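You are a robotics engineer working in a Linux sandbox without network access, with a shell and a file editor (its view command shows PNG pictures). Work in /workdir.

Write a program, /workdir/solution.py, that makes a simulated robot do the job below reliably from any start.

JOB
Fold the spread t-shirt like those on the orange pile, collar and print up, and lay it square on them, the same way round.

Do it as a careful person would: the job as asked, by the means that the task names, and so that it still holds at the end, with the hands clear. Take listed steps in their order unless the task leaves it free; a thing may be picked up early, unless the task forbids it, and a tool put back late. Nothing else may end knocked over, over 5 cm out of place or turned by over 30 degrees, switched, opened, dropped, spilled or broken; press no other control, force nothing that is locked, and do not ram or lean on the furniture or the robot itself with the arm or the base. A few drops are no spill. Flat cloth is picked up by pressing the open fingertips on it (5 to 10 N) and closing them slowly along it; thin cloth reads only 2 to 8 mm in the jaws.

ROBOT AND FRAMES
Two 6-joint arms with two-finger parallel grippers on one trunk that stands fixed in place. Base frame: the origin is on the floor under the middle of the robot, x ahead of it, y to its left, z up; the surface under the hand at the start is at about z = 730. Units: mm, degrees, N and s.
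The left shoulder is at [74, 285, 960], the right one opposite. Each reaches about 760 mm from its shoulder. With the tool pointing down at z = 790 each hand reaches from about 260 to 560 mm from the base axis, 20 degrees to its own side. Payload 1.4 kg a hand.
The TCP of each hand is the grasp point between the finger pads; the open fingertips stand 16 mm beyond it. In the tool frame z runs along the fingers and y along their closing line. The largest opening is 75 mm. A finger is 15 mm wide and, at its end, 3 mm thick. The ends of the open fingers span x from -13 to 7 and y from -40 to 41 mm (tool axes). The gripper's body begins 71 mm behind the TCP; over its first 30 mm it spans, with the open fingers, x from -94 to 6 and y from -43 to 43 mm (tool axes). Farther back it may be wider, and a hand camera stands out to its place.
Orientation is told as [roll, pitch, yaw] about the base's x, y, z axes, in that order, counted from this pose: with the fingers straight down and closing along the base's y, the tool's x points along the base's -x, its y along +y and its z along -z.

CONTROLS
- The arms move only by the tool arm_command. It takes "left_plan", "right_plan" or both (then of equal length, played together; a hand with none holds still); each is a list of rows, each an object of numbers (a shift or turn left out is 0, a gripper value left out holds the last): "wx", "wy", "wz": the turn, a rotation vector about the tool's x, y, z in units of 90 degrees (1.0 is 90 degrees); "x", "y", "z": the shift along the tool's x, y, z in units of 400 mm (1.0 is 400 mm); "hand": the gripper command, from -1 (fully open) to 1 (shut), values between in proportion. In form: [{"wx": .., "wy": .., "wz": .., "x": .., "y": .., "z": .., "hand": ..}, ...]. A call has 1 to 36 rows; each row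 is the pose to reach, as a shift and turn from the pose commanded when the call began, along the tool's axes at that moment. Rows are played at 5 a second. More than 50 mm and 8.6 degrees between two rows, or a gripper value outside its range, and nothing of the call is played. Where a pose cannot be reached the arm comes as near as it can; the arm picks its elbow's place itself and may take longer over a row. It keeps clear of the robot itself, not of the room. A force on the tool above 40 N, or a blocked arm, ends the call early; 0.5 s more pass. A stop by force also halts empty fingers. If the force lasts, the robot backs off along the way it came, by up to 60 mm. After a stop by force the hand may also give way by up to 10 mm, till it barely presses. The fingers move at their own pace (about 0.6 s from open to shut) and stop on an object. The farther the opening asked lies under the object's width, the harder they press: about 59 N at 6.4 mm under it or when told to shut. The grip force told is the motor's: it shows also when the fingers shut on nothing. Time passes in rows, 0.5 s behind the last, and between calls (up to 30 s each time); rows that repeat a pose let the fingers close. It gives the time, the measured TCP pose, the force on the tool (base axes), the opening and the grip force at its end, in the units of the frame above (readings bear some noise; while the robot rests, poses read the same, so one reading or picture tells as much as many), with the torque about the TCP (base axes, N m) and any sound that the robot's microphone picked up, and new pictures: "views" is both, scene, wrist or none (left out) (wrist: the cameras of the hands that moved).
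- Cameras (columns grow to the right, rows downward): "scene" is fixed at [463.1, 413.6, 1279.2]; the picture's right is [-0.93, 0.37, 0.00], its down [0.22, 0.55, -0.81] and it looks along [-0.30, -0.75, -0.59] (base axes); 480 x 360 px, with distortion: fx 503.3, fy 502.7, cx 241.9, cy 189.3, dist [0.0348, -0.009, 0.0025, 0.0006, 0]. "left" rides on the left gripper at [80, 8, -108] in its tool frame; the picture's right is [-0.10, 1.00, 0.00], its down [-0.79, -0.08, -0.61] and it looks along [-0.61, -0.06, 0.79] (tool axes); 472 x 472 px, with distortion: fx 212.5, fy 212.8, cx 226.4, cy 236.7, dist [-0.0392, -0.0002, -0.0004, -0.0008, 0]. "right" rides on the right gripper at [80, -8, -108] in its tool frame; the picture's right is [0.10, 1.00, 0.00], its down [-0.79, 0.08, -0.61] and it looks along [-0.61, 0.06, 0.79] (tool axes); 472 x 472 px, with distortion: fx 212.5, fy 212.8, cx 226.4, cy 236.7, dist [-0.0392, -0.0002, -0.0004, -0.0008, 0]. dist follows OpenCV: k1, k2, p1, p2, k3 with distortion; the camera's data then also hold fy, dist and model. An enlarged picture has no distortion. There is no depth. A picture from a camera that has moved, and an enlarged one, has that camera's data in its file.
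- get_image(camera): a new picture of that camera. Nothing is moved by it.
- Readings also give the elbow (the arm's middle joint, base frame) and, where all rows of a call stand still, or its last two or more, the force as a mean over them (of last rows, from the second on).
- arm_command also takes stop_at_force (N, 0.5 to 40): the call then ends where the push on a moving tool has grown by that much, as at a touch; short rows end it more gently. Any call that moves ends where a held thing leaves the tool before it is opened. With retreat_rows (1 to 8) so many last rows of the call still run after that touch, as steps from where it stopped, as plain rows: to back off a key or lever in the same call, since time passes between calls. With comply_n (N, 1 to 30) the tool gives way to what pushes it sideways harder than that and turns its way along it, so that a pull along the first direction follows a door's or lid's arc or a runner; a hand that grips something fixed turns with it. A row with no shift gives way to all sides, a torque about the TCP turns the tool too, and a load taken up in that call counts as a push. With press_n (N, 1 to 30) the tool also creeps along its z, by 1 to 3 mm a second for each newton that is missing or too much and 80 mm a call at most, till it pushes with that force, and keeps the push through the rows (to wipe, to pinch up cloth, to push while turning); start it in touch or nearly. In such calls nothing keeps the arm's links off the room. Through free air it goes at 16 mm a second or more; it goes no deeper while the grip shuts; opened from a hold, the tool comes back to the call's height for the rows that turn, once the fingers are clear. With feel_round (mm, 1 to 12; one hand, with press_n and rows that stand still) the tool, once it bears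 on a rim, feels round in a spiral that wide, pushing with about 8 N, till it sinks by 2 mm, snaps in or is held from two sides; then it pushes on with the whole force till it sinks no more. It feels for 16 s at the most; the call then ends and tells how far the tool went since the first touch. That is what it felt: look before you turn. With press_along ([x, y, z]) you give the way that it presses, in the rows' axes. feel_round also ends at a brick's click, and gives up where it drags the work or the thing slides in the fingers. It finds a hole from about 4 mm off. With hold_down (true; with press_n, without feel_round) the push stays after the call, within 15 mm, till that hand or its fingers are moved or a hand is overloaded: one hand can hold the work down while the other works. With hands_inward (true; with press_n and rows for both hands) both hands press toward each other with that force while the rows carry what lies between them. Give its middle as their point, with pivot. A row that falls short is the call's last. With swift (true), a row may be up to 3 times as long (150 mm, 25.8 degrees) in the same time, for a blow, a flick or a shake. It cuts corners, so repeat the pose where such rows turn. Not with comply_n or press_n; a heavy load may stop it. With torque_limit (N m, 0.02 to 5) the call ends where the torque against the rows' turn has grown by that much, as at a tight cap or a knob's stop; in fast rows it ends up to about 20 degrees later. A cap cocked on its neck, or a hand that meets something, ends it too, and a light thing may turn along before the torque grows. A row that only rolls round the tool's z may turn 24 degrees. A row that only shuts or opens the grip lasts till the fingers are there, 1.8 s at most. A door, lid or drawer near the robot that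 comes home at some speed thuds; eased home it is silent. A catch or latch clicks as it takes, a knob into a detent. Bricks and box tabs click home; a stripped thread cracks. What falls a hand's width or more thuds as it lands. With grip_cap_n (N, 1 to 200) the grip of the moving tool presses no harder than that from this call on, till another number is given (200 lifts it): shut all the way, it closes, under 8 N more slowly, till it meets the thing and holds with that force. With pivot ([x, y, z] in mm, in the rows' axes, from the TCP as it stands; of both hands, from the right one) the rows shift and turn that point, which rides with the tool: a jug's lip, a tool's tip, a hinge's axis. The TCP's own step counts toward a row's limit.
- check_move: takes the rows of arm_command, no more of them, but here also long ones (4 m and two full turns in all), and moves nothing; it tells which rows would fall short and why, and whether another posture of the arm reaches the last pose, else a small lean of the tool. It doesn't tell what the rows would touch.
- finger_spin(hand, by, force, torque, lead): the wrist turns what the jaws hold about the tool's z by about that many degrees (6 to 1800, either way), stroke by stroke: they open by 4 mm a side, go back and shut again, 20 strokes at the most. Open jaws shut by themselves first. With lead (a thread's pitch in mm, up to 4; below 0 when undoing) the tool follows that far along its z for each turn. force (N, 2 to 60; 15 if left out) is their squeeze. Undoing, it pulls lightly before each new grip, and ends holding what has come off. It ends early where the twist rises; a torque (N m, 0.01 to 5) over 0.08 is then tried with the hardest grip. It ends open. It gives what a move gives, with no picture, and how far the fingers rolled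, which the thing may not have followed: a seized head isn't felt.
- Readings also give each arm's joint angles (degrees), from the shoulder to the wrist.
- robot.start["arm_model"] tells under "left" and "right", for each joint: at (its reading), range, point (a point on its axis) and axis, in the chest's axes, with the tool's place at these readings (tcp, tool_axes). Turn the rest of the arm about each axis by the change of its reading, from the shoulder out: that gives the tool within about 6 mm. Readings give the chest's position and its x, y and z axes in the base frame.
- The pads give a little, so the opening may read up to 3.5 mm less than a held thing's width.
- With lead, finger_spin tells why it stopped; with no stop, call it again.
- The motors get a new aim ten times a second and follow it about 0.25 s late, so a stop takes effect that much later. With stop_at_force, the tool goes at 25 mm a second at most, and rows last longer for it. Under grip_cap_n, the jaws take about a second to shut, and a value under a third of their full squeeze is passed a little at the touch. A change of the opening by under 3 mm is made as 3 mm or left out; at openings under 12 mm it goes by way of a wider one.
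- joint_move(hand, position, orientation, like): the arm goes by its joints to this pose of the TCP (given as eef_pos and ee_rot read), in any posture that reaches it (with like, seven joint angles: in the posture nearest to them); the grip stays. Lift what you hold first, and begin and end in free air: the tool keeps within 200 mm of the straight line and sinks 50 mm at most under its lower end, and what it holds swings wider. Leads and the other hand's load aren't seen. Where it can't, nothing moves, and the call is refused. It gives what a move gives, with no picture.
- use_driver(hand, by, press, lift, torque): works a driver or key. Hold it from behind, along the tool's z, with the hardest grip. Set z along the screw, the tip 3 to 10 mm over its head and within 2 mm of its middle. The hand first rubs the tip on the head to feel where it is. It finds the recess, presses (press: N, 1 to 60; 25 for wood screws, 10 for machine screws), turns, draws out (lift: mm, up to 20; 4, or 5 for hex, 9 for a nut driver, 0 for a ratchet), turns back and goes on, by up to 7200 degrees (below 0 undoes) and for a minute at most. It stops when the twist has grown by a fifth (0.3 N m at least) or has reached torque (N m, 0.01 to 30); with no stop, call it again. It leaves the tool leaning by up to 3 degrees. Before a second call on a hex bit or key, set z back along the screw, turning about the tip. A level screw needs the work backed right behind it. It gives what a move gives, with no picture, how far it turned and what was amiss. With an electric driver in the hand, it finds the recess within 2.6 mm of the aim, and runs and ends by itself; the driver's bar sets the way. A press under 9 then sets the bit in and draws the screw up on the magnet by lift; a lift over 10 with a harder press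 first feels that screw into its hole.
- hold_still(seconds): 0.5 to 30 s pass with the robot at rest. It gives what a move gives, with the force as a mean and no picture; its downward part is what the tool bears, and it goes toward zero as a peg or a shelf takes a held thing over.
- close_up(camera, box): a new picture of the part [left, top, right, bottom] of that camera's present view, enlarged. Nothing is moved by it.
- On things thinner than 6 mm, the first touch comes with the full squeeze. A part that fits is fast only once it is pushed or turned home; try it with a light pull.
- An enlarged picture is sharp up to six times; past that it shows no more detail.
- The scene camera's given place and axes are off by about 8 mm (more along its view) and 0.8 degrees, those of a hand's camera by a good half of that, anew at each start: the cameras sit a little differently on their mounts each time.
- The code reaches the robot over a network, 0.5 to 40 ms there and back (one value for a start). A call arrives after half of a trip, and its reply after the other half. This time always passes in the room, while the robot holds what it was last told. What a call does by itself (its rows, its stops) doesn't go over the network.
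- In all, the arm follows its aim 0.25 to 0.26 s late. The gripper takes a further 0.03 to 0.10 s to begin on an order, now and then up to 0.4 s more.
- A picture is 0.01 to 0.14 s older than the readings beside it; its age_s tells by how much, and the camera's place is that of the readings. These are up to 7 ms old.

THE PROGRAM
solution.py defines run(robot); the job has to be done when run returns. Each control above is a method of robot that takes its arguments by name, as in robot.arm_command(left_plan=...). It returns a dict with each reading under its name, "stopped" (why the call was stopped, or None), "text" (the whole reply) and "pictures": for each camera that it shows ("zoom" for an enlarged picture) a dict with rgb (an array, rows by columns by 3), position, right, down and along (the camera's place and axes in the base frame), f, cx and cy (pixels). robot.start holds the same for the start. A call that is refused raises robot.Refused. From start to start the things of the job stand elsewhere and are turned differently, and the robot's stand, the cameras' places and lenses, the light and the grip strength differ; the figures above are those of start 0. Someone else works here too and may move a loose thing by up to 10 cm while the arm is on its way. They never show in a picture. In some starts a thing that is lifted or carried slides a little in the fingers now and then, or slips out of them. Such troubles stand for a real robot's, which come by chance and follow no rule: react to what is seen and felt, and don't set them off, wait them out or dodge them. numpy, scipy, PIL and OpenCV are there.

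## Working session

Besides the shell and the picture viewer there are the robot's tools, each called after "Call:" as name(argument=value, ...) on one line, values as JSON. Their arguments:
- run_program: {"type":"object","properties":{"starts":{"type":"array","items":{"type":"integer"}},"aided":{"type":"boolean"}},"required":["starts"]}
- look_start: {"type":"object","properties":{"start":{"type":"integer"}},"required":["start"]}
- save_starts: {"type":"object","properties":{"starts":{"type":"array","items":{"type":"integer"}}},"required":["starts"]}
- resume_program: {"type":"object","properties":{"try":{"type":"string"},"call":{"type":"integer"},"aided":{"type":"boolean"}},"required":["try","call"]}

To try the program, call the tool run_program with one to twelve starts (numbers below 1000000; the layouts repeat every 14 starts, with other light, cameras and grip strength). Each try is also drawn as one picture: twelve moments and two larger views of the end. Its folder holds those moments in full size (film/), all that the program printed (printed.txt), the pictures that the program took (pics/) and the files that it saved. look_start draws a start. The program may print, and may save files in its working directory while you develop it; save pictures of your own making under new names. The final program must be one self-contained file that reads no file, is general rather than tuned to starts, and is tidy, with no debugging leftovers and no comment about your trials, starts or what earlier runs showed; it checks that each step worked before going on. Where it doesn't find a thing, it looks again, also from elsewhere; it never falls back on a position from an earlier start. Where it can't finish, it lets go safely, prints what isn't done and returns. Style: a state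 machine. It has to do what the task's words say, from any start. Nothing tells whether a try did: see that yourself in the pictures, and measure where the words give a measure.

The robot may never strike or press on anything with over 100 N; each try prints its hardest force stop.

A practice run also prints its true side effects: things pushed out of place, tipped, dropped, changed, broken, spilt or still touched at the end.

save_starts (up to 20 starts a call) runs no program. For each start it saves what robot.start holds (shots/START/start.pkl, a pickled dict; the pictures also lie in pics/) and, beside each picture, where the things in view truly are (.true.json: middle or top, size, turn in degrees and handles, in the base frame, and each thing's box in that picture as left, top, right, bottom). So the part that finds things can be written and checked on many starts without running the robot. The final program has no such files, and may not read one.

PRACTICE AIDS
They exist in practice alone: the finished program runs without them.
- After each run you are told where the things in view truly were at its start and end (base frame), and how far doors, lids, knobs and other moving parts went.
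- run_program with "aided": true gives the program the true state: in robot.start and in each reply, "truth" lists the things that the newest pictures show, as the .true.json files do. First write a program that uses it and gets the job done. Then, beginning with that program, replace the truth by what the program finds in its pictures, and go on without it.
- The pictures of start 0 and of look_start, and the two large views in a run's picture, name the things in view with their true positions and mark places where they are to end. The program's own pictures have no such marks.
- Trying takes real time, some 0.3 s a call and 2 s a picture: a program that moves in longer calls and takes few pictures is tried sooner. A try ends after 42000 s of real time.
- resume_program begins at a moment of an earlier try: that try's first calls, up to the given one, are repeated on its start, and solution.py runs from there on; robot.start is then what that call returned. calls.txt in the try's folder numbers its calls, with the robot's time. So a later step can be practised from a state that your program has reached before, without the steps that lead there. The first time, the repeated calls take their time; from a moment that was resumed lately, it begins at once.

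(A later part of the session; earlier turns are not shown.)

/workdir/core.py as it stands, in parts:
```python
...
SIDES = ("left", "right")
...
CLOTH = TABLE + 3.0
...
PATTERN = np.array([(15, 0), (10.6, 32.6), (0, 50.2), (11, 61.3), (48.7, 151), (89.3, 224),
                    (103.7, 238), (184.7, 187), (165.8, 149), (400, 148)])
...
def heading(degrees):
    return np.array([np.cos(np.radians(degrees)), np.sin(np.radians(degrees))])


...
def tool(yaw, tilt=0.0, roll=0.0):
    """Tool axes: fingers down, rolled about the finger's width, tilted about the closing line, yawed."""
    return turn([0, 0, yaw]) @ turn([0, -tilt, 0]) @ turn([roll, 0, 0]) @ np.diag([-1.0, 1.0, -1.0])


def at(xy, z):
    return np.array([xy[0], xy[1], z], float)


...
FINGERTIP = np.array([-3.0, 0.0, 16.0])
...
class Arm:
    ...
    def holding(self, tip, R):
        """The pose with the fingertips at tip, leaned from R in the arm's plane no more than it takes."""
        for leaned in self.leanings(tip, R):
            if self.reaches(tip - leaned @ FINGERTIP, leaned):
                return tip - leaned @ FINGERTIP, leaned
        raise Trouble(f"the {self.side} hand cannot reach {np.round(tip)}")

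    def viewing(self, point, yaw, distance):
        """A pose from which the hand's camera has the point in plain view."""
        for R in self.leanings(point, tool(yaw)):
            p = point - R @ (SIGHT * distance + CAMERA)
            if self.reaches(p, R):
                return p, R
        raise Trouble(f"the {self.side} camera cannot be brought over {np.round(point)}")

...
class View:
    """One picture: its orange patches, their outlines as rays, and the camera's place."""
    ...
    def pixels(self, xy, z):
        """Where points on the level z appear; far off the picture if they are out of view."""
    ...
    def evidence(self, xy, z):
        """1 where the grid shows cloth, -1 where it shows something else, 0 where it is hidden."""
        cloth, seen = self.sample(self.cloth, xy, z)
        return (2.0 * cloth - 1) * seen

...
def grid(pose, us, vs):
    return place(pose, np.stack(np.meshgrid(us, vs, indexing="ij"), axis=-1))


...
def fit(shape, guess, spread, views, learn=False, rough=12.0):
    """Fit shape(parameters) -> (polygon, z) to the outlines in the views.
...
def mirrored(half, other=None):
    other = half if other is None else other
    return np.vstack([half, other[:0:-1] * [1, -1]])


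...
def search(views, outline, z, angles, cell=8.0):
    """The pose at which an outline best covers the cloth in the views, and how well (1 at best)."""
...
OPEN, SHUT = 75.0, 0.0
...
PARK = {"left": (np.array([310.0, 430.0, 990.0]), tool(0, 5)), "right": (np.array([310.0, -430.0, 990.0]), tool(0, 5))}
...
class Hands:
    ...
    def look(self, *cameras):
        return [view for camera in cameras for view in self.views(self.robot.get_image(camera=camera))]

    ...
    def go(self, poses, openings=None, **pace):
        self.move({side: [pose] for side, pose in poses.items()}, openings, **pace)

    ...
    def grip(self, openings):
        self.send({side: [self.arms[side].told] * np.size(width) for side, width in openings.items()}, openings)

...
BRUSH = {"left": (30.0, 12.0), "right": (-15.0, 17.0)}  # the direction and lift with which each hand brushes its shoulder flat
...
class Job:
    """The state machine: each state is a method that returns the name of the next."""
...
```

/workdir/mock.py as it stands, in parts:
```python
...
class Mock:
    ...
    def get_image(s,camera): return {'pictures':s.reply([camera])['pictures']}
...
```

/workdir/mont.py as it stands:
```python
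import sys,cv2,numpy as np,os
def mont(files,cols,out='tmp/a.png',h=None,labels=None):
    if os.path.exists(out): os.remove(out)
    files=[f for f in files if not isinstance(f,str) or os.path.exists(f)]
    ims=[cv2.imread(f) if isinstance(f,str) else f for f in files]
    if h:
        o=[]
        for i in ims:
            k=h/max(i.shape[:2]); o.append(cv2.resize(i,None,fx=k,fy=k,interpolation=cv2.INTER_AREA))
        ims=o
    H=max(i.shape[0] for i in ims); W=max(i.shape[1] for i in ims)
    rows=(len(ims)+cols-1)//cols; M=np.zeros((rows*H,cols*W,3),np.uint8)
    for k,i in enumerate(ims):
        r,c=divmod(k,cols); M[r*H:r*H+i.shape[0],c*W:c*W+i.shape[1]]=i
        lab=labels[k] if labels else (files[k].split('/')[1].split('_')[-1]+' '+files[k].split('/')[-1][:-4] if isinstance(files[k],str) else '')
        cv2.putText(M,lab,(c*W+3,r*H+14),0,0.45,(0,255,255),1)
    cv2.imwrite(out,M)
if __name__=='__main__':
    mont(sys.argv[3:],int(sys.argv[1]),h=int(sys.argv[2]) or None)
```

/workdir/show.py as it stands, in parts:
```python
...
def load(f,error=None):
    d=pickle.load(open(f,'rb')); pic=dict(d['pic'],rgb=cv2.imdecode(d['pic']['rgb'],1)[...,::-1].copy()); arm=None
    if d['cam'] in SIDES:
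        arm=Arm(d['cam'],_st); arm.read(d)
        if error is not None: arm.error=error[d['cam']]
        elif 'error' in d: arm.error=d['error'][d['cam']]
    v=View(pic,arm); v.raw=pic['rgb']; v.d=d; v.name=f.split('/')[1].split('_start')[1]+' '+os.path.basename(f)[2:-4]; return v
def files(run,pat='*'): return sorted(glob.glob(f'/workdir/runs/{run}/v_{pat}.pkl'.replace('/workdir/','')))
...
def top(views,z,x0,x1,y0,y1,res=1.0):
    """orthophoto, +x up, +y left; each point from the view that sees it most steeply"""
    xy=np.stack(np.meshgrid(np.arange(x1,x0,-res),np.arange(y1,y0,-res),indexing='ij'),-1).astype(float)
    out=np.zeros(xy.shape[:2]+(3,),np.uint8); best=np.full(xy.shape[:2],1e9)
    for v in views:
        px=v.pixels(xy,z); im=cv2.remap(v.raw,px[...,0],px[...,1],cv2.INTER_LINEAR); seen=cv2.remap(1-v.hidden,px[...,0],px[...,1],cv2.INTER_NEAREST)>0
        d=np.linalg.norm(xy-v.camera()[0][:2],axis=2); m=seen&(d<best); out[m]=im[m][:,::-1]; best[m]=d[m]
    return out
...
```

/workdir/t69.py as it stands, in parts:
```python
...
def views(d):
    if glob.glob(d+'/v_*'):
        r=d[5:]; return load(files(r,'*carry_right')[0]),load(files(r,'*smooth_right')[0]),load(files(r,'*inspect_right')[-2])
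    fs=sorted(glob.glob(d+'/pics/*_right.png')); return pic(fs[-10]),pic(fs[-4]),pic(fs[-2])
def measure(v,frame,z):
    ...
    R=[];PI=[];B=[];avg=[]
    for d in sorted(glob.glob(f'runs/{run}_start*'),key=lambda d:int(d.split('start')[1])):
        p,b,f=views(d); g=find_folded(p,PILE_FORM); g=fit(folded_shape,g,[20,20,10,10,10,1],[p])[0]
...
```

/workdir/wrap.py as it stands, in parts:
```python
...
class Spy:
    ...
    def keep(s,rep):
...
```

```bash
cd /workdir; python t31.py 072 top; cp tmp/a.png tmp/a_top.png; python t31.py 072 oblique; cp tmp/a.png tmp/a_obl.png; python t69.py 072; cmp solution.py tmp/sol_072.py && echo same
```

```text
072 ang,u,v | +y side x4 | -y side x4 | collar end x3 | fold end x3
 pile  [ -1. 140.  -3. -85. -85. -81. -80.  84.  84.  83.  80.  14.   9.  14. 186. 191. 184.]
 laid  [  0. 142.  -3. -90. -93. -90. -85.  91.  89.  87.  86.   8.  12.   5. 187. 191. 186.]
 final [ -1. 143.  -1. -90. -97. -93. -88.  91.  91.  89.  86.  10.  12.   8. 188. 192. 189.]
 sd    [ 5. 11.  9.  8.  7.  6.  4. 10.  9.  6.  5. 10.  6. 13.  5.  6.  8.]
same
```

View /workdir/tmp/a_top.png

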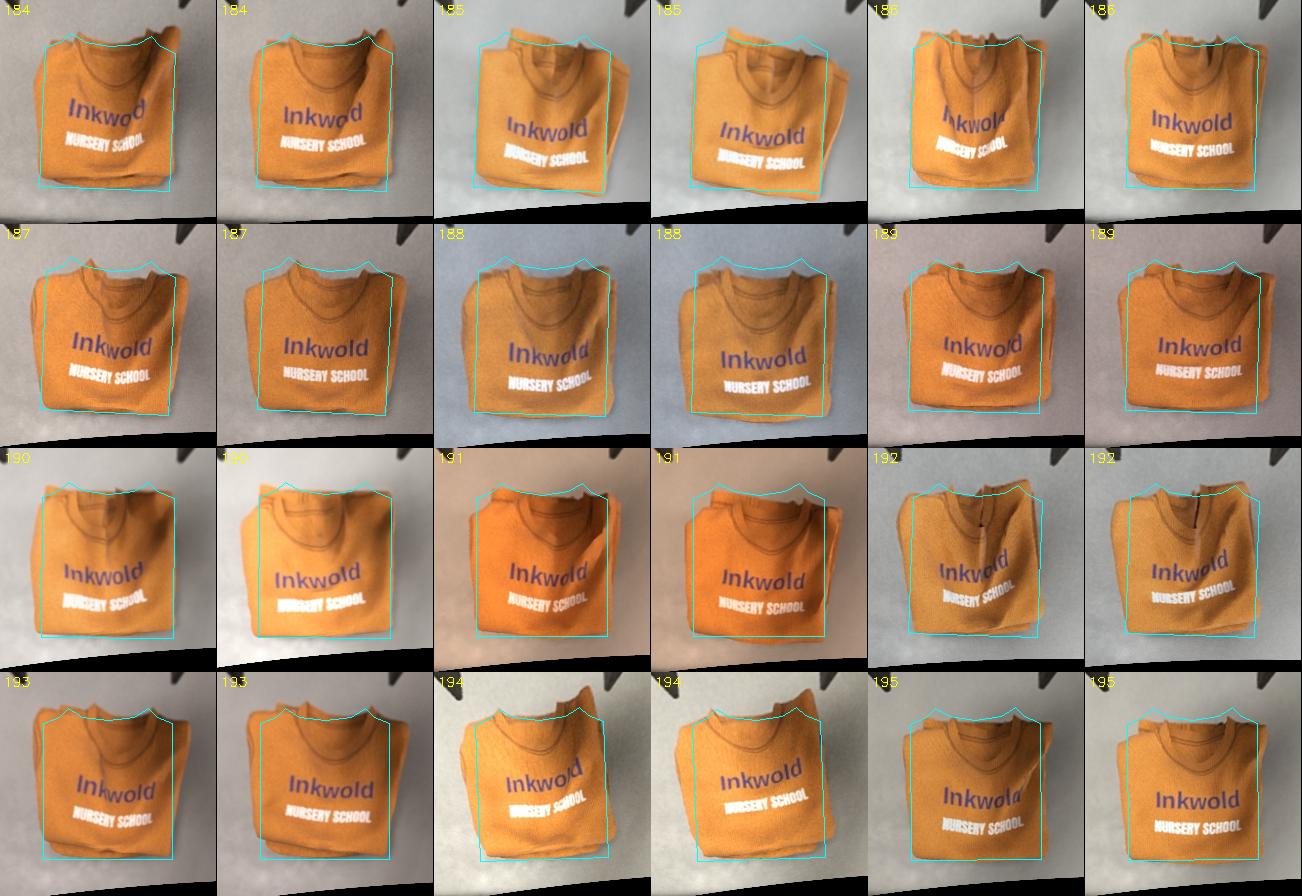

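View /workdir/tmp/a_obl.png

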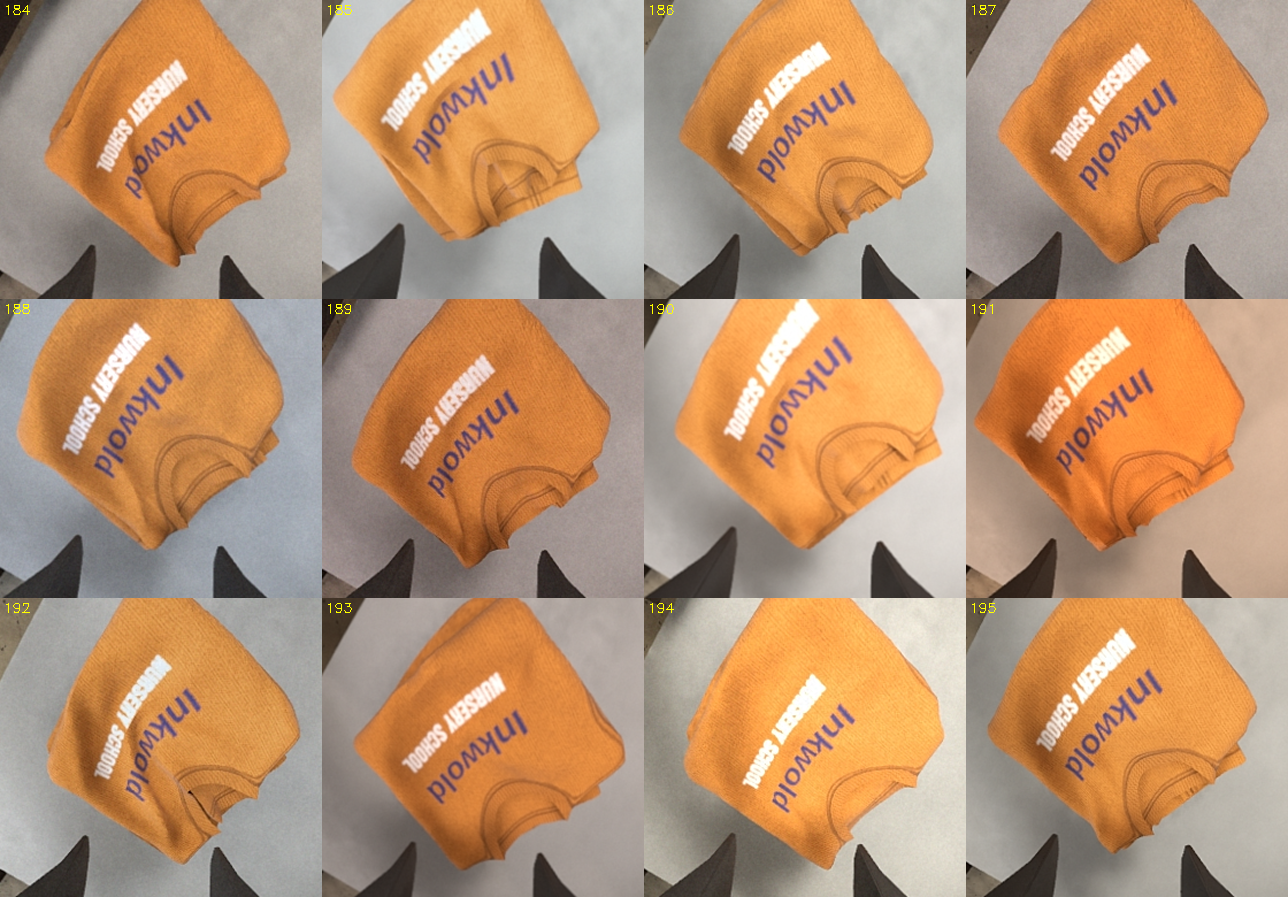

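```bash
cd /workdir; python t66.py 072 185 192 194 186
```

```text
(no output)
```

View /workdir/tmp/a.png

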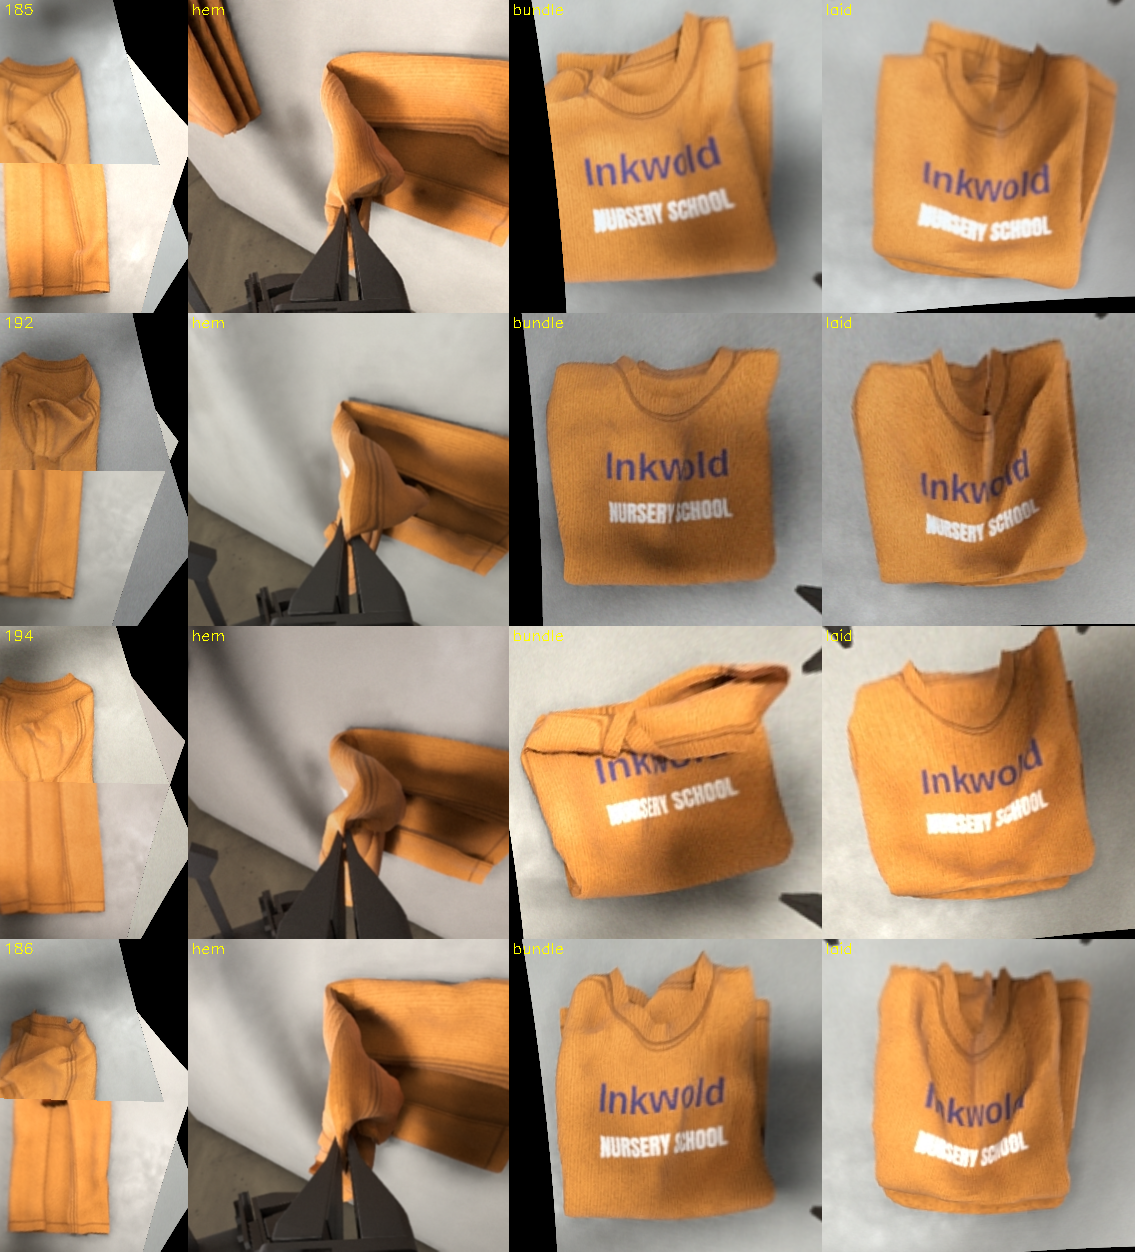

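```bash
cd /workdir && for s in 072_start194 071_start178 072_start192 072_start185 071_start176; do echo $s; ls runs/$s/pics | grep png | tail -16 | tr '\n' ' '; echo; awk '{printf "%s:%s:%s ", $1,$2,substr($4,1,3)}' runs/$s/calls.txt | tr ' ' '\n' | tail -75 | head -32 | tr '\n' ' '; echo; done; cat runs/072_start194/pics/002_left.json; grep -n "> hem" -A12 runs/068_start171/log.txt | cut -c1-200;  grep -n "> hem" -A12 runs/069_start154/log.txt | cut -c1-200
```

```text
072_start194
083_scene.png 087_left.png 092_left.png 099_right.png 104_right.png 110_left.png 119_right.png 121_right.png 123_right.png 126_right.png 128_right.png 141_right.png 147_right.png 149_right.png 188_right.png 190_right.png 
89:107.7:arm 90:108.4:arm 91:113.5:arm 92:113.5:get 93:115.8:arm 94:121.3:arm 95:123.1:arm 96:124.8:arm 97:126.5:arm 98:130.1:arm 99:130.1:get 100:132.5:arm 101:132.5:get 102:135.5:arm 103:135.5:get 104:137.6:arm 105:137.7:get 106:140.3:arm 107:140.3:get 108:141.1:arm 109:141.8:arm 110:142.5:arm 111:143.6:arm 112:144.4:arm 113:145.2:arm 114:146.3:arm 115:148.0:arm 116:148.7:arm 117:154.8:arm 118:154.9:get 119:158.4:arm 120:159.4:arm 
071_start178
092_scene.png 096_left.png 102_left.png 109_right.png 114_right.png 120_left.png 128_right.png 131_right.png 133_right.png 135_right.png 138_right.png 150_right.png 156_right.png 159_right.png 188_right.png 190_right.png 
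89:100.4:arm 90:102.5:arm 91:105.7:arm 92:105.7:get 93:107.0:arm 94:107.8:arm 95:108.5:arm 96:109.8:arm 97:109.9:get 98:112.0:arm 99:112.8:arm 100:118.0:arm 101:118.0:get 102:120.2:arm 103:121.1:arm 104:123.0:arm 105:124.8:arm 106:126.5:arm 107:130.2:arm 108:130.3:get 109:132.7:arm 110:132.8:get 111:136.2:arm 112:136.2:get 113:138.4:arm 114:138.5:get 115:141.7:arm 116:141.8:get 117:142.6:arm 118:143.3:arm 119:144.0:arm 120:145.2:arm 
072_start192
079_scene.png 083_left.png 088_left.png 095_right.png 100_right.png 106_left.png 114_right.png 117_right.png 119_right.png 121_right.png 124_right.png 136_right.png 142_right.png 145_right.png 169_right.png 172_right.png 
74:84.8:arm 75:86.2:arm 76:86.2:get 77:88.3:arm 78:89.0:arm 79:91.2:arm 80:94.3:arm 81:94.3:get 82:95.2:arm 83:96.0:arm 84:96.7:arm 85:98.0:arm 86:98.0:get 87:100.2:arm 88:100.9:arm 89:105.8:arm 90:105.8:get 91:108.0:arm 92:108.9:arm 93:110.8:arm 94:112.5:arm 95:114.2:arm 96:117.9:arm 97:117.9:get 98:120.4:arm 99:120.4:get 100:123.8:arm 101:123.8:get 102:125.9:arm 103:125.9:get 104:128.7:arm 105:128.7:get 
072_start185
100_left.png 106_left.png 113_right.png 119_right.png 127_right.png 132_left.png 141_right.png 143_right.png 145_right.png 147_right.png 150_right.png 164_right.png 170_right.png 172_right.png 208_right.png 210_right.png 
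108:117.5:get 109:119.7:arm 110:120.4:arm 111:125.4:arm 112:125.4:get 113:127.9:arm 114:128.8:arm 115:130.8:arm 116:132.7:arm 117:134.4:arm 118:137.4:arm 119:137.4:get 120:139.9:arm 121:139.9:get 122:142.4:arm 123:142.4:get 124:144.6:arm 125:144.6:get 126:147.6:arm 127:147.6:get 128:148.4:arm 129:149.1:arm 130:149.8:arm 131:150.7:arm 132:151.4:arm 133:152.1:arm 134:152.8:arm 135:153.6:arm 136:154.7:arm 137:156.4:arm 138:157.1:arm 139:162.8:arm 
071_start176
095_scene.png 099_left.png 107_left.png 113_right.png 118_right.png 123_left.png 133_right.png 135_right.png 137_right.png 140_right.png 142_right.png 155_right.png 161_right.png 163_right.png 192_right.png 195_right.png 
93:103.7:arm 94:105.8:arm 95:109.2:arm 96:109.2:get 97:110.5:arm 98:111.2:arm 99:112.2:arm 100:113.5:arm 101:113.5:get 102:115.7:arm 103:116.4:arm 104:121.5:arm 105:121.6:get 106:123.7:arm 107:129.2:arm 108:131.2:arm 109:133.2:arm 110:134.9:arm 111:138.3:arm 112:138.3:get 113:140.7:arm 114:140.7:get 115:143.7:arm 116:143.7:get 117:145.9:arm 118:145.9:get 119:148.7:arm 120:148.8:get 121:149.5:arm 122:150.3:arm 123:151.0:arm 124:152.2:arm 
{"position": [317.4, 218.6, 1105.2], "right": [0.2662, 0.9639, -0.0029], "down": [0.6778, -0.185, 0.7116], "along": [0.6854, -0.1914, -0.7026], "f": 212.5, "cx": 226.4, "cy": 236.7, "fy": 212.8, "dist": [-0.0392, -0.0002, -0.0004, -0.0008, 0], "model": "radial", "age_s": 0.018}118:  > hem [492.3  95.9  95.9] [ 3.1 -4.1  2. ] [1.] 91
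119-  #117 t128.8 r744 l tip[434,59,756] err[2,2,3] told[-8,1,-14] F[1,1,2] op 2.0/54 | r tip[558,67,748] err[-9,-3,-4] told[12,7,-2] F[-7,-4,2] op 3.1/54 
120-      T mid [507  30 745] top 779 neck [504  56 766] hem [463  96 521 113] slv [490  63 477  -1]
121-  #121 t129.7 r757 l tip[435,59,754] err[3,2,1] told[-9,1,-12] F[1,0,2] op 17.9/0 | r tip[565,70,753] err[-3,0,0] told[5,4,-6] F[-7,-4,2] op 17.9/0 
122-      T mid [508  31 745] top 785 neck [507  48 768] hem [466  96 522 114] slv [491  62 479   0]
123-  #122 t131.5 r773 l tip[429,74,866] err[10,-1,3] told[-7,-1,7] F[0,0,-1] op 17.9/0 | r tip[578,93,859] err[7,1,-4] told[-4,-3,17] F[-1,0,-1] op 17.9/0 
124-      T mid [508  33 746] top 799 neck [509  75 771] hem [466  97 522 115] slv [490  63 479   0]
125-  #123 t133.3 r783 l tip[431,224,925] err[3,0,-1] told[-2,5,-2] F[-6,0,-2] op 17.9/0 
126-  #124 t135.0 r784 l tip[311,432,976] err[-3,2,2] told[-4,-5,0] F[2,2,1] op 17.9/0 
127-== carry after call 124
128-  #125 t138.1 r785 r tip[397,-327,995] err[2,-1,-1] told[-4,-4,10] F[-1,0,-1] op 74.9/0 
129-  #127 t140.6 r787 r tip[428,-360,925] err[0,1,-2] told[7,-4,-3] F[-4,1,-2] op 74.9/0 
130-  > pile [ 499.1 -330.3 -180.5  190.2  161.7  786.1] 1.0
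107:  > hem [486.1  97.9  94.5] [-10.2  -2.1  -0.5] [1.] 92
108-  #107 t116.6 r814 l tip[428,58,754] err[2,1,0] told[-7,1,-11] F[1,1,1] op 2.9/59 | r tip[563,48,755] err[-6,0,4] told[1,0,-19] F[0,-1,3] op 2.6/59 
109-      T mid [478  25 742] top 770 neck [485  49 763] hem [431 110 500 108] slv [457  53 476  49]
110-  #111 t117.6 r831 l tip[430,59,753] err[3,1,-2] told[-9,1,-10] F[0,1,2] op 17.9/0 | r tip[568,51,757] err[-1,3,5] told[-3,-3,-20] F[2,0,3] op 17.6/0 
111-      T mid [482  25 742] top 772 neck [486  44 768] hem [433 110 500 109] slv [460  51 478  48]
112-  #112 t119.3 r852 l tip[422,71,870] err[8,-4,5] told[-5,1,4] F[0,0,-1] op 17.9/0 | r tip[579,73,856] err[5,3,-6] told[-1,-4,20] F[-1,1,-1] op 17.6/0 
113-      T mid [483  29 743] top 786 neck [494  78 768] hem [431 110 496 112] slv [459  53 479  50]
114-  #113 t121.3 r862 l tip[424,218,927] err[2,-3,-3] told[-2,8,-1] F[-6,0,-2] op 17.9/0 
115-  #114 t123.0 r863 l tip[317,429,974] err[2,-1,0] told[-8,-2,2] F[3,2,1] op 17.9/0 
116-== carry after call 114
117-  #115 t126.9 r865 r tip[314,-513,991] err[-1,-1,-5] told[-1,-3,3] F[-4,3,-2] op 74.9/0 
118-  #117 t129.4 r867 r tip[331,-560,926] err[-1,-1,-1] told[5,-4,-3] F[-3,3,-3] op 74.9/0 
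119-  > pile [ 402.8 -531.1 -180.5  190.1  164.3  785.8] 1.0
```

```bash
cd /workdir && cat > res.py <<'EOF'
"""Resuming a clean try: rebuild the calibration from its survey pictures, then experiment."""
import os,re,glob,json,pickle,numpy as np,cv2
from core import *
import core, wrap as W
def rebuild(robot,source):
    start=int(re.search(r'start(\d+)',os.getcwd()).group(1)); d=f'/workdir/runs/{source}_start{start}'
    core.Job.note=lambda self,*a: W.log('  >',*a); core.Job.note_look=lambda self,*c: self.hands.look(*c)
    spy=W.Spy(robot); spy.start=dict(robot.start,pictures={}); job=Job(spy); spy.job=job; spy.state='res'
    cache=d+'/errors.pkl'
    if not os.path.exists(cache):
        mounts={}
        for side,arm in job.arms.items():
            pic=robot.get_image(camera=side)['pictures'][side]; p,R=arm.reading
            mounts[side]=R.T@(np.array(pic['position'])-p),R.T@np.array([pic['right'],pic['down'],pic['along']]).T
        views=[]; keep={s:(a.reading,a.opening) for s,a in job.arms.items()}
        for f in sorted(glob.glob(d+'/pics/*.png'))[:10]:
            pic=json.load(open(f[:-3]+'json')); pic['rgb']=cv2.imread(f)[...,::-1].copy(); side=f[:-4].split('_')[-1]; arm=job.arms.get(side)
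            if arm:
                R=np.array([pic['right'],pic['down'],pic['along']]).T@mounts[side][1].T; U,_,V=np.linalg.svd(R); R=U@V
                arm.reading=np.array(pic['position'])-R@mounts[side][0],R; arm.opening=75
            views.append(View(pic,arm))
        pose=search(views[3:6],mirrored(PATTERN),CLOTH,range(-180,180,6))[0]
        shirt=fit(spread_shape,pose,[40,40,10],views[3:6],rough=20.0)[0]
        _,errors,agree=fit(spread_shape,shirt,[40,40,10],views,learn=True); W.log('agree',agree)
        for s,a in job.arms.items(): a.reading,a.opening=keep[s]
        pickle.dump({a.side:e for a,e in errors.items()},open(cache,'wb'))
    for s,e in pickle.load(open(cache,'rb')).items():
        a=job.arms[s]; a.error=e; a.goal=a.pose; W.log(s,e)
    return job,spy
def zoom(job,spy,point,name,r=45):
    v=job.hands.look('scene')[0]; c=v.pixels(np.array([point[:2]]),point[2])[0]
    box=[int(np.clip(c[0]-r*1.33,0,480-2.66*r)),int(np.clip(c[1]-r,0,360-2*r))]; box+=[box[0]+int(2.66*r),box[1]+2*r]
    cv2.imwrite(name+'.png',spy.r.close_up(camera='scene',box=box)['pictures']['zoom']['rgb'][...,::-1])
def bundle_look(job,m):
    hands=job.hands; l=hands.arms['left']; hands.go({'left':l.holding(l.tip+(0,150,60),tool(-10))}); hands.go({'left':PARK['left']})
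    hands.go({'right':hands.arms['right'].viewing(at(m[:2]-(0,50),CLOTH),0,290)},{'right':OPEN},rest=1); hands.look('right')
def stepwise(robot,source):
    job,spy=rebuild(robot,source); hands,arms=job.hands,job.arms
    m=(arms['left'].tip+arms['right'].tip)/2; k=[0]
    def shot(): zoom(job,spy,m+(0,0,15),'z_%02d'%k[0],55); hands.look('left','right'); k[0]+=1
    shot(); hands.grip(dict.fromkeys(SIDES,18.0)); shot()
    goals={s:arms[s].goal for s in SIDES}
    for share,z in ((0.5,None),(1,None),(1.1,35),(0.9,60),(0.5,110)):
        poses={}
        for s,(outward,lift) in BRUSH.items():
            p,R=goals[s]; poses[s]=arms[s].holding(p+R@FINGERTIP+at(heading(90+outward)*45*share,z or lift),R)
        hands.go(poses,step=28.0); shot()
    bundle_look(job,m)
EOF
cat > tmp/sol_res.py <<'EOF'
import sys; sys.path.insert(0,'/workdir')
import res
def run(robot): res.stepwise(robot,'072')
EOF
cp tmp/sol_res.py solution.py
```

```text
(no output)
```

Call:
resume_program(try="072_start194", call=93, aided=true)

```text
start 194: the program ran to its end; ended at 127 s after 40 calls; force stops 0; side effects: none; picture: runs/073_start194/film.png
truly, at the start (base frame, mm): orange t-shirt middle [428.0, 1.0, 732.0], its own corners (two of the hem, then the upper outer ends) [[590.0, -195.0, 732.0], [664.0, 97.0, 732.0], [387.0, 249.0, 733.0], [274.0, -197.0, 733.0]], the middle of its top edge [254.0, 45.0, 732.0], 100% lying open; folded orange t-shirt middle [312.0, -421.0, 781.0], turned -90.0 degrees; folded orange t-shirt middle [318.0, -423.0, 760.0], turned -89.0 degrees; folded orange t-shirt middle [312.0, -418.0, 740.0], turned -91.0 degrees
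truly, at the end (base frame, mm): orange t-shirt middle [503.0, 53.0, 744.0], its own corners (two of the hem, then the upper outer ends) [[453.0, 111.0, 741.0], [511.0, 130.0, 742.0], [450.0, 88.0, 742.0], [486.0, 84.0, 735.0]], the middle of its top edge [506.0, 62.0, 761.0], 26% lying open; folded orange t-shirt middle [312.0, -421.0, 781.0], turned -90.0 degrees
```

```bash
cd /workdir; cp tmp/sol_072.py solution.py; cat runs/073_start194/log.txt | cut -c1-200; cat > t70.py <<'EOF'
# stepwise release pictures: t70.py DIR
from show import *
d=sys.argv[1]; Z=sorted(glob.glob(f'runs/{d}/z_*.png')); L=files(d,'*res_left'); R=files(d,'*res_right')
ims=[cv2.resize(cv2.imread(f),(400,300)) for f in Z]
ims.append(cv2.resize(load(R[-1]).raw[20:245,80:380,::-1],(400,300)))
mont(ims,4,labels=[str(i) for i in range(len(ims))]); os.rename('tmp/a.png','tmp/a1.png')
mont([cv2.resize(load(f).raw[90:300,90:370,::-1],(400,300),interpolation=cv2.INTER_CUBIC) for f in R[:-1]]+[cv2.resize(load(f).raw[90:300,90:370,::-1],(400,300),interpolation=cv2.INTER_CUBIC) for f in L[:5]],4)
EOF
python t70.py 073_start194
```

```text
      T mid [485  26 742] top 773 neck [490  50 766] hem [453  96 513  97] slv [443  74 476  61]
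agree [1. 1. 1. 1. 1. 1. 1. 1. 1. 1.]
left [-1.1  0.   1.1 -0.5 -1.7  0.3 -0.3 -0.   0.  -1.2 -0.2  1.5]
right [ 0.2 -0.1 -0.6  1.8 -0.3  2.   0.  -0.   0.   1.   2.4 -1.6]
      T mid [489  28 742] top 776 neck [494  50 767] hem [456  98 516 100] slv [447  76 480  64]
  #4 t117.2 r37 l tip[407,71,755] err[4,0,0] told[-4,0,0] F[0,1,2] op 18.3/0 | r tip[551,60,753] err[4,3,-1] told[-4,-3,1] F[0,0,2] op 18.0/0 
      T mid [489  29 742] top 776 neck [495  47 767] hem [456  98 515 100] slv [447  76 480  63]
  #8 t118.0 r60 l tip[384,93,753] err[-7,2,-14] told[2,1,16] F[1,-1,-2] op 18.3/0 | r tip[554,79,758] err[1,1,-13] told[-5,0,5] F[-6,-3,2] op 18.0/0 
      T mid [495  38 743] top 779 neck [499  46 763] hem [454 102 513 112] slv [447  80 482  71]
      T mid [494  39 743] top 774 neck [499  49 765] hem [453 103 512 113] slv [446  80 482  72]
  #12 t118.8 r83 l tip[371,115,754] err[-9,4,-12] told[3,-2,15] F[1,-1,-2] op 18.3/0 | r tip[557,97,756] err[-1,-3,-15] told[3,7,10] F[-8,-4,2] op 18.0/0 
      T mid [500  49 743] top 775 neck [506  60 766] hem [452 109 511 125] slv [449  86 484  80]
  #16 t119.6 r106 l tip[379,115,783] err[1,0,-7] told[0,0,13] F[0,-1,-2] op 18.3/0 | r tip[559,103,762] err[0,-1,-27] told[0,6,36] F[6,4,-2] op 18.0/0 
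      T mid [503  53 743] top 774 neck [508  64 765] hem [453 111 512 129] slv [450  88 486  84]
  #20 t120.6 r135 l tip[381,105,809] err[-1,-2,-5] told[4,-4,15] F[0,1,-1] op 18.3/0 | r tip[557,98,792] err[0,2,-22] told[4,-2,37] F[-1,0,-2] op 18.0/0 
      T mid [503  53 744] top 787 neck [506  63 762] hem [453 111 511 130] slv [450  88 486  84]
  #24 t121.7 r158 l tip[393,85,860] err[2,-6,-5] told[0,2,15] F[1,1,-1] op 18.3/0 | r tip[560,84,856] err[7,5,-8] told[-7,-8,19] F[5,3,1] op 18.0/0 
      T mid [503  53 744] top 784 neck [506  63 761] hem [453 111 511 130] slv [450  88 486  84]
  #28 t123.4 r176 l tip[395,229,910] err[2,-7,-10] told[-2,11,7] F[-4,0,-1] op 18.3/0 
  #29 t125.2 r177 l tip[309,427,970] err[-5,-3,-5] told[4,3,13] F[-1,0,-2] op 18.3/0 
  #30 t126.9 r178 r tip[473,-7,867] err[-2,2,-23] told[2,-1,36] F[0,0,-3] op 75.1/0 
```

View /workdir/tmp/a1.png

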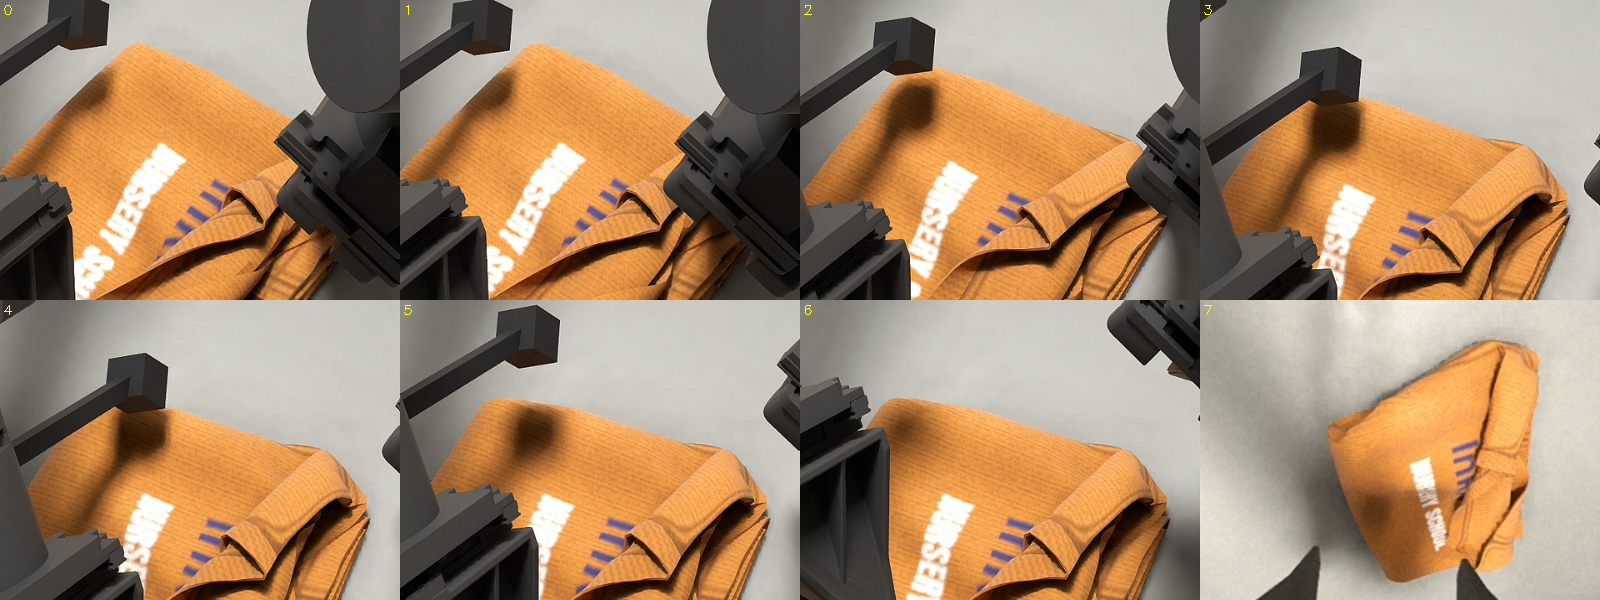

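View /workdir/tmp/a.png

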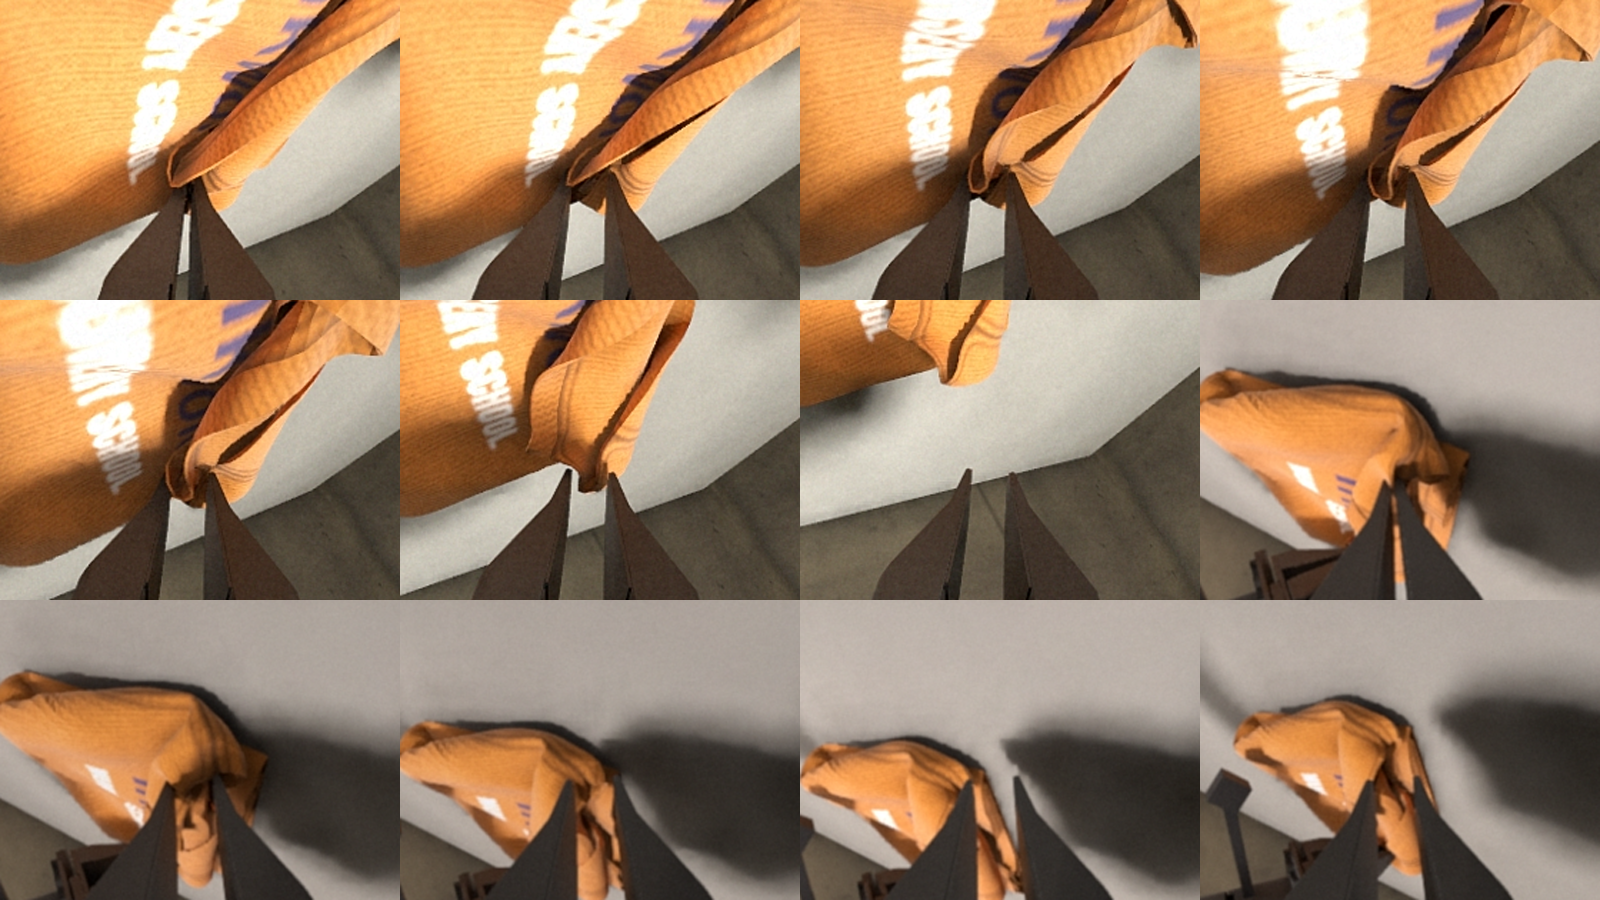

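```bash
cd /workdir
cat > t71.py <<'EOF'
# laid views (before smoothing) of clean runs: t71.py RUN...
import sys,glob,json,cv2,numpy as np
from core import *
from show import top
from mont import mont
def pic(f):
    d=json.load(open(f[:-3]+'json')); d['rgb']=cv2.imread(f)[...,::-1].copy(); v=View(d); v.raw=d['rgb']; return v
ims=[];lab=[]
for run in sys.argv[1:]:
  for d in sorted(glob.glob(f'runs/{run}_start*'),key=lambda d:int(d.split('start')[1])):
    fs=sorted(glob.glob(d+'/pics/*_right.png'))
    if len(fs)<10: continue
    p=pic(fs[-4]); xy=grid(np.zeros(3),np.arange(150,600,4.),np.arange(-700,-150,4.)); c=xy[p.evidence(xy,812)>0].mean(0)
    ims.append(top([p],812,c[0]-120,c[0]+120,c[1]-120,c[1]+120,1.1)); lab.append(d[5:].replace('_start',' '))
mont(ims,6,labels=lab)
EOF
ls -d runs/043* runs/025* runs/038* | wc -l; ls runs/043_start124/pics | wc -l; python t71.py 025 043; grep -n "TIPPING" tmp/core_053.py
```

```text
36
0
682:TIPPING = {"right": (20, 15, -35)}  # once it is alone, the right hand leans toward the hem, and the collar falls that way
1195:        self.hands.go({"right": station("right", *LANDED, TIPPING)})ls: cannot access 'runs/043_start124/pics': No such file or directory
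Traceback (most recent call last):
  File "/workdir/t71.py", line 15, in <module>
    mont(ims,6,labels=lab)
    ~~~~^^^^^^^^^^^^^^^^^^
  File "/workdir/mont.py", line 11, in mont
    H=max(i.shape[0] for i in ims); W=max(i.shape[1] for i in ims)
ValueError: max() iterable argument is empty
```

View /workdir/tmp/a.png

```text
The path /workdir/tmp/a.png does not exist. Please provide a valid path.
```

```bash
cd /workdir && for r in runs/0*; do [ -d $r/pics ] && echo -n "${r:5:3} "; done | tr ' ' '\n' | uniq -c | tr '\n' ' '; echo; ls runs/043_start124 runs/038_start119 | head -20; du -sh runs; df -h . | tail -1; ls runs/038_start119/v_*smooth* 2>/dev/null
```

```text
     12 049      12 050       1 052      12 053       1 054       1 055       1 056       1 057       1 058       1 059       1 060       1 061       1 062       1 063       1 064       1 065      12 066      12 067      12 068      12 069      12 070      12 071      12 072       1 073 
runs/038_start119:
calls.txt
core_used.py
film.png
log.txt
printed.txt
solution.py
state_01_survey.pkl
state_02_shift.pkl
state_03_shift.pkl
state_04_flip.pkl
state_05_side.pkl
state_06_halve.pkl
state_07_carry.pkl
state_08_smooth.pkl
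state_09_inspect.pkl
trace.pkl
v_000_start_scene.pkl
v_001_start_right.pkl
v_002_start_left.pkl
12G	runs
/dev/vda        252G   14G   68G  17% /
runs/038_start119/v_064_smooth_right.pkl
runs/038_start119/v_065_smooth_right.pkl
```

```bash
cd /workdir && cat > t71.py <<'EOF'
# laid views (before smoothing), clean or aided runs: t71.py RUN...
import sys,glob,json,cv2,numpy as np
from core import *
from show import top,load,files
from mont import mont
def pic(f):
    d=json.load(open(f[:-3]+'json')); d['rgb']=cv2.imread(f)[...,::-1].copy(); v=View(d); v.raw=d['rgb']; return v
ims=[];lab=[]
for run in sys.argv[1:]:
  for d in sorted(glob.glob(f'runs/{run}_start*'),key=lambda d:int(d.split('start')[1])):
    if glob.glob(d+'/v_*'):
        F=files(d[5:],'*smooth_right')
        if not F: continue
        p=load(F[0])
    else: p=pic(sorted(glob.glob(d+'/pics/*_right.png'))[-4])
    xy=grid(np.zeros(3),np.arange(150,600,4.),np.arange(-700,-150,4.)); c=xy[p.evidence(xy,812)>0].mean(0)
    ims.append(top([p],812,c[0]-120,c[0]+120,c[1]-120,c[1]+120,1.1)); lab.append(d[5:].replace('_start',' '))
mont(ims,6,labels=lab)
EOF
python t71.py 024 038; cp tmp/a.png tmp/a1.png; python t71.py 068 069 070
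```

```text
(no output)
```

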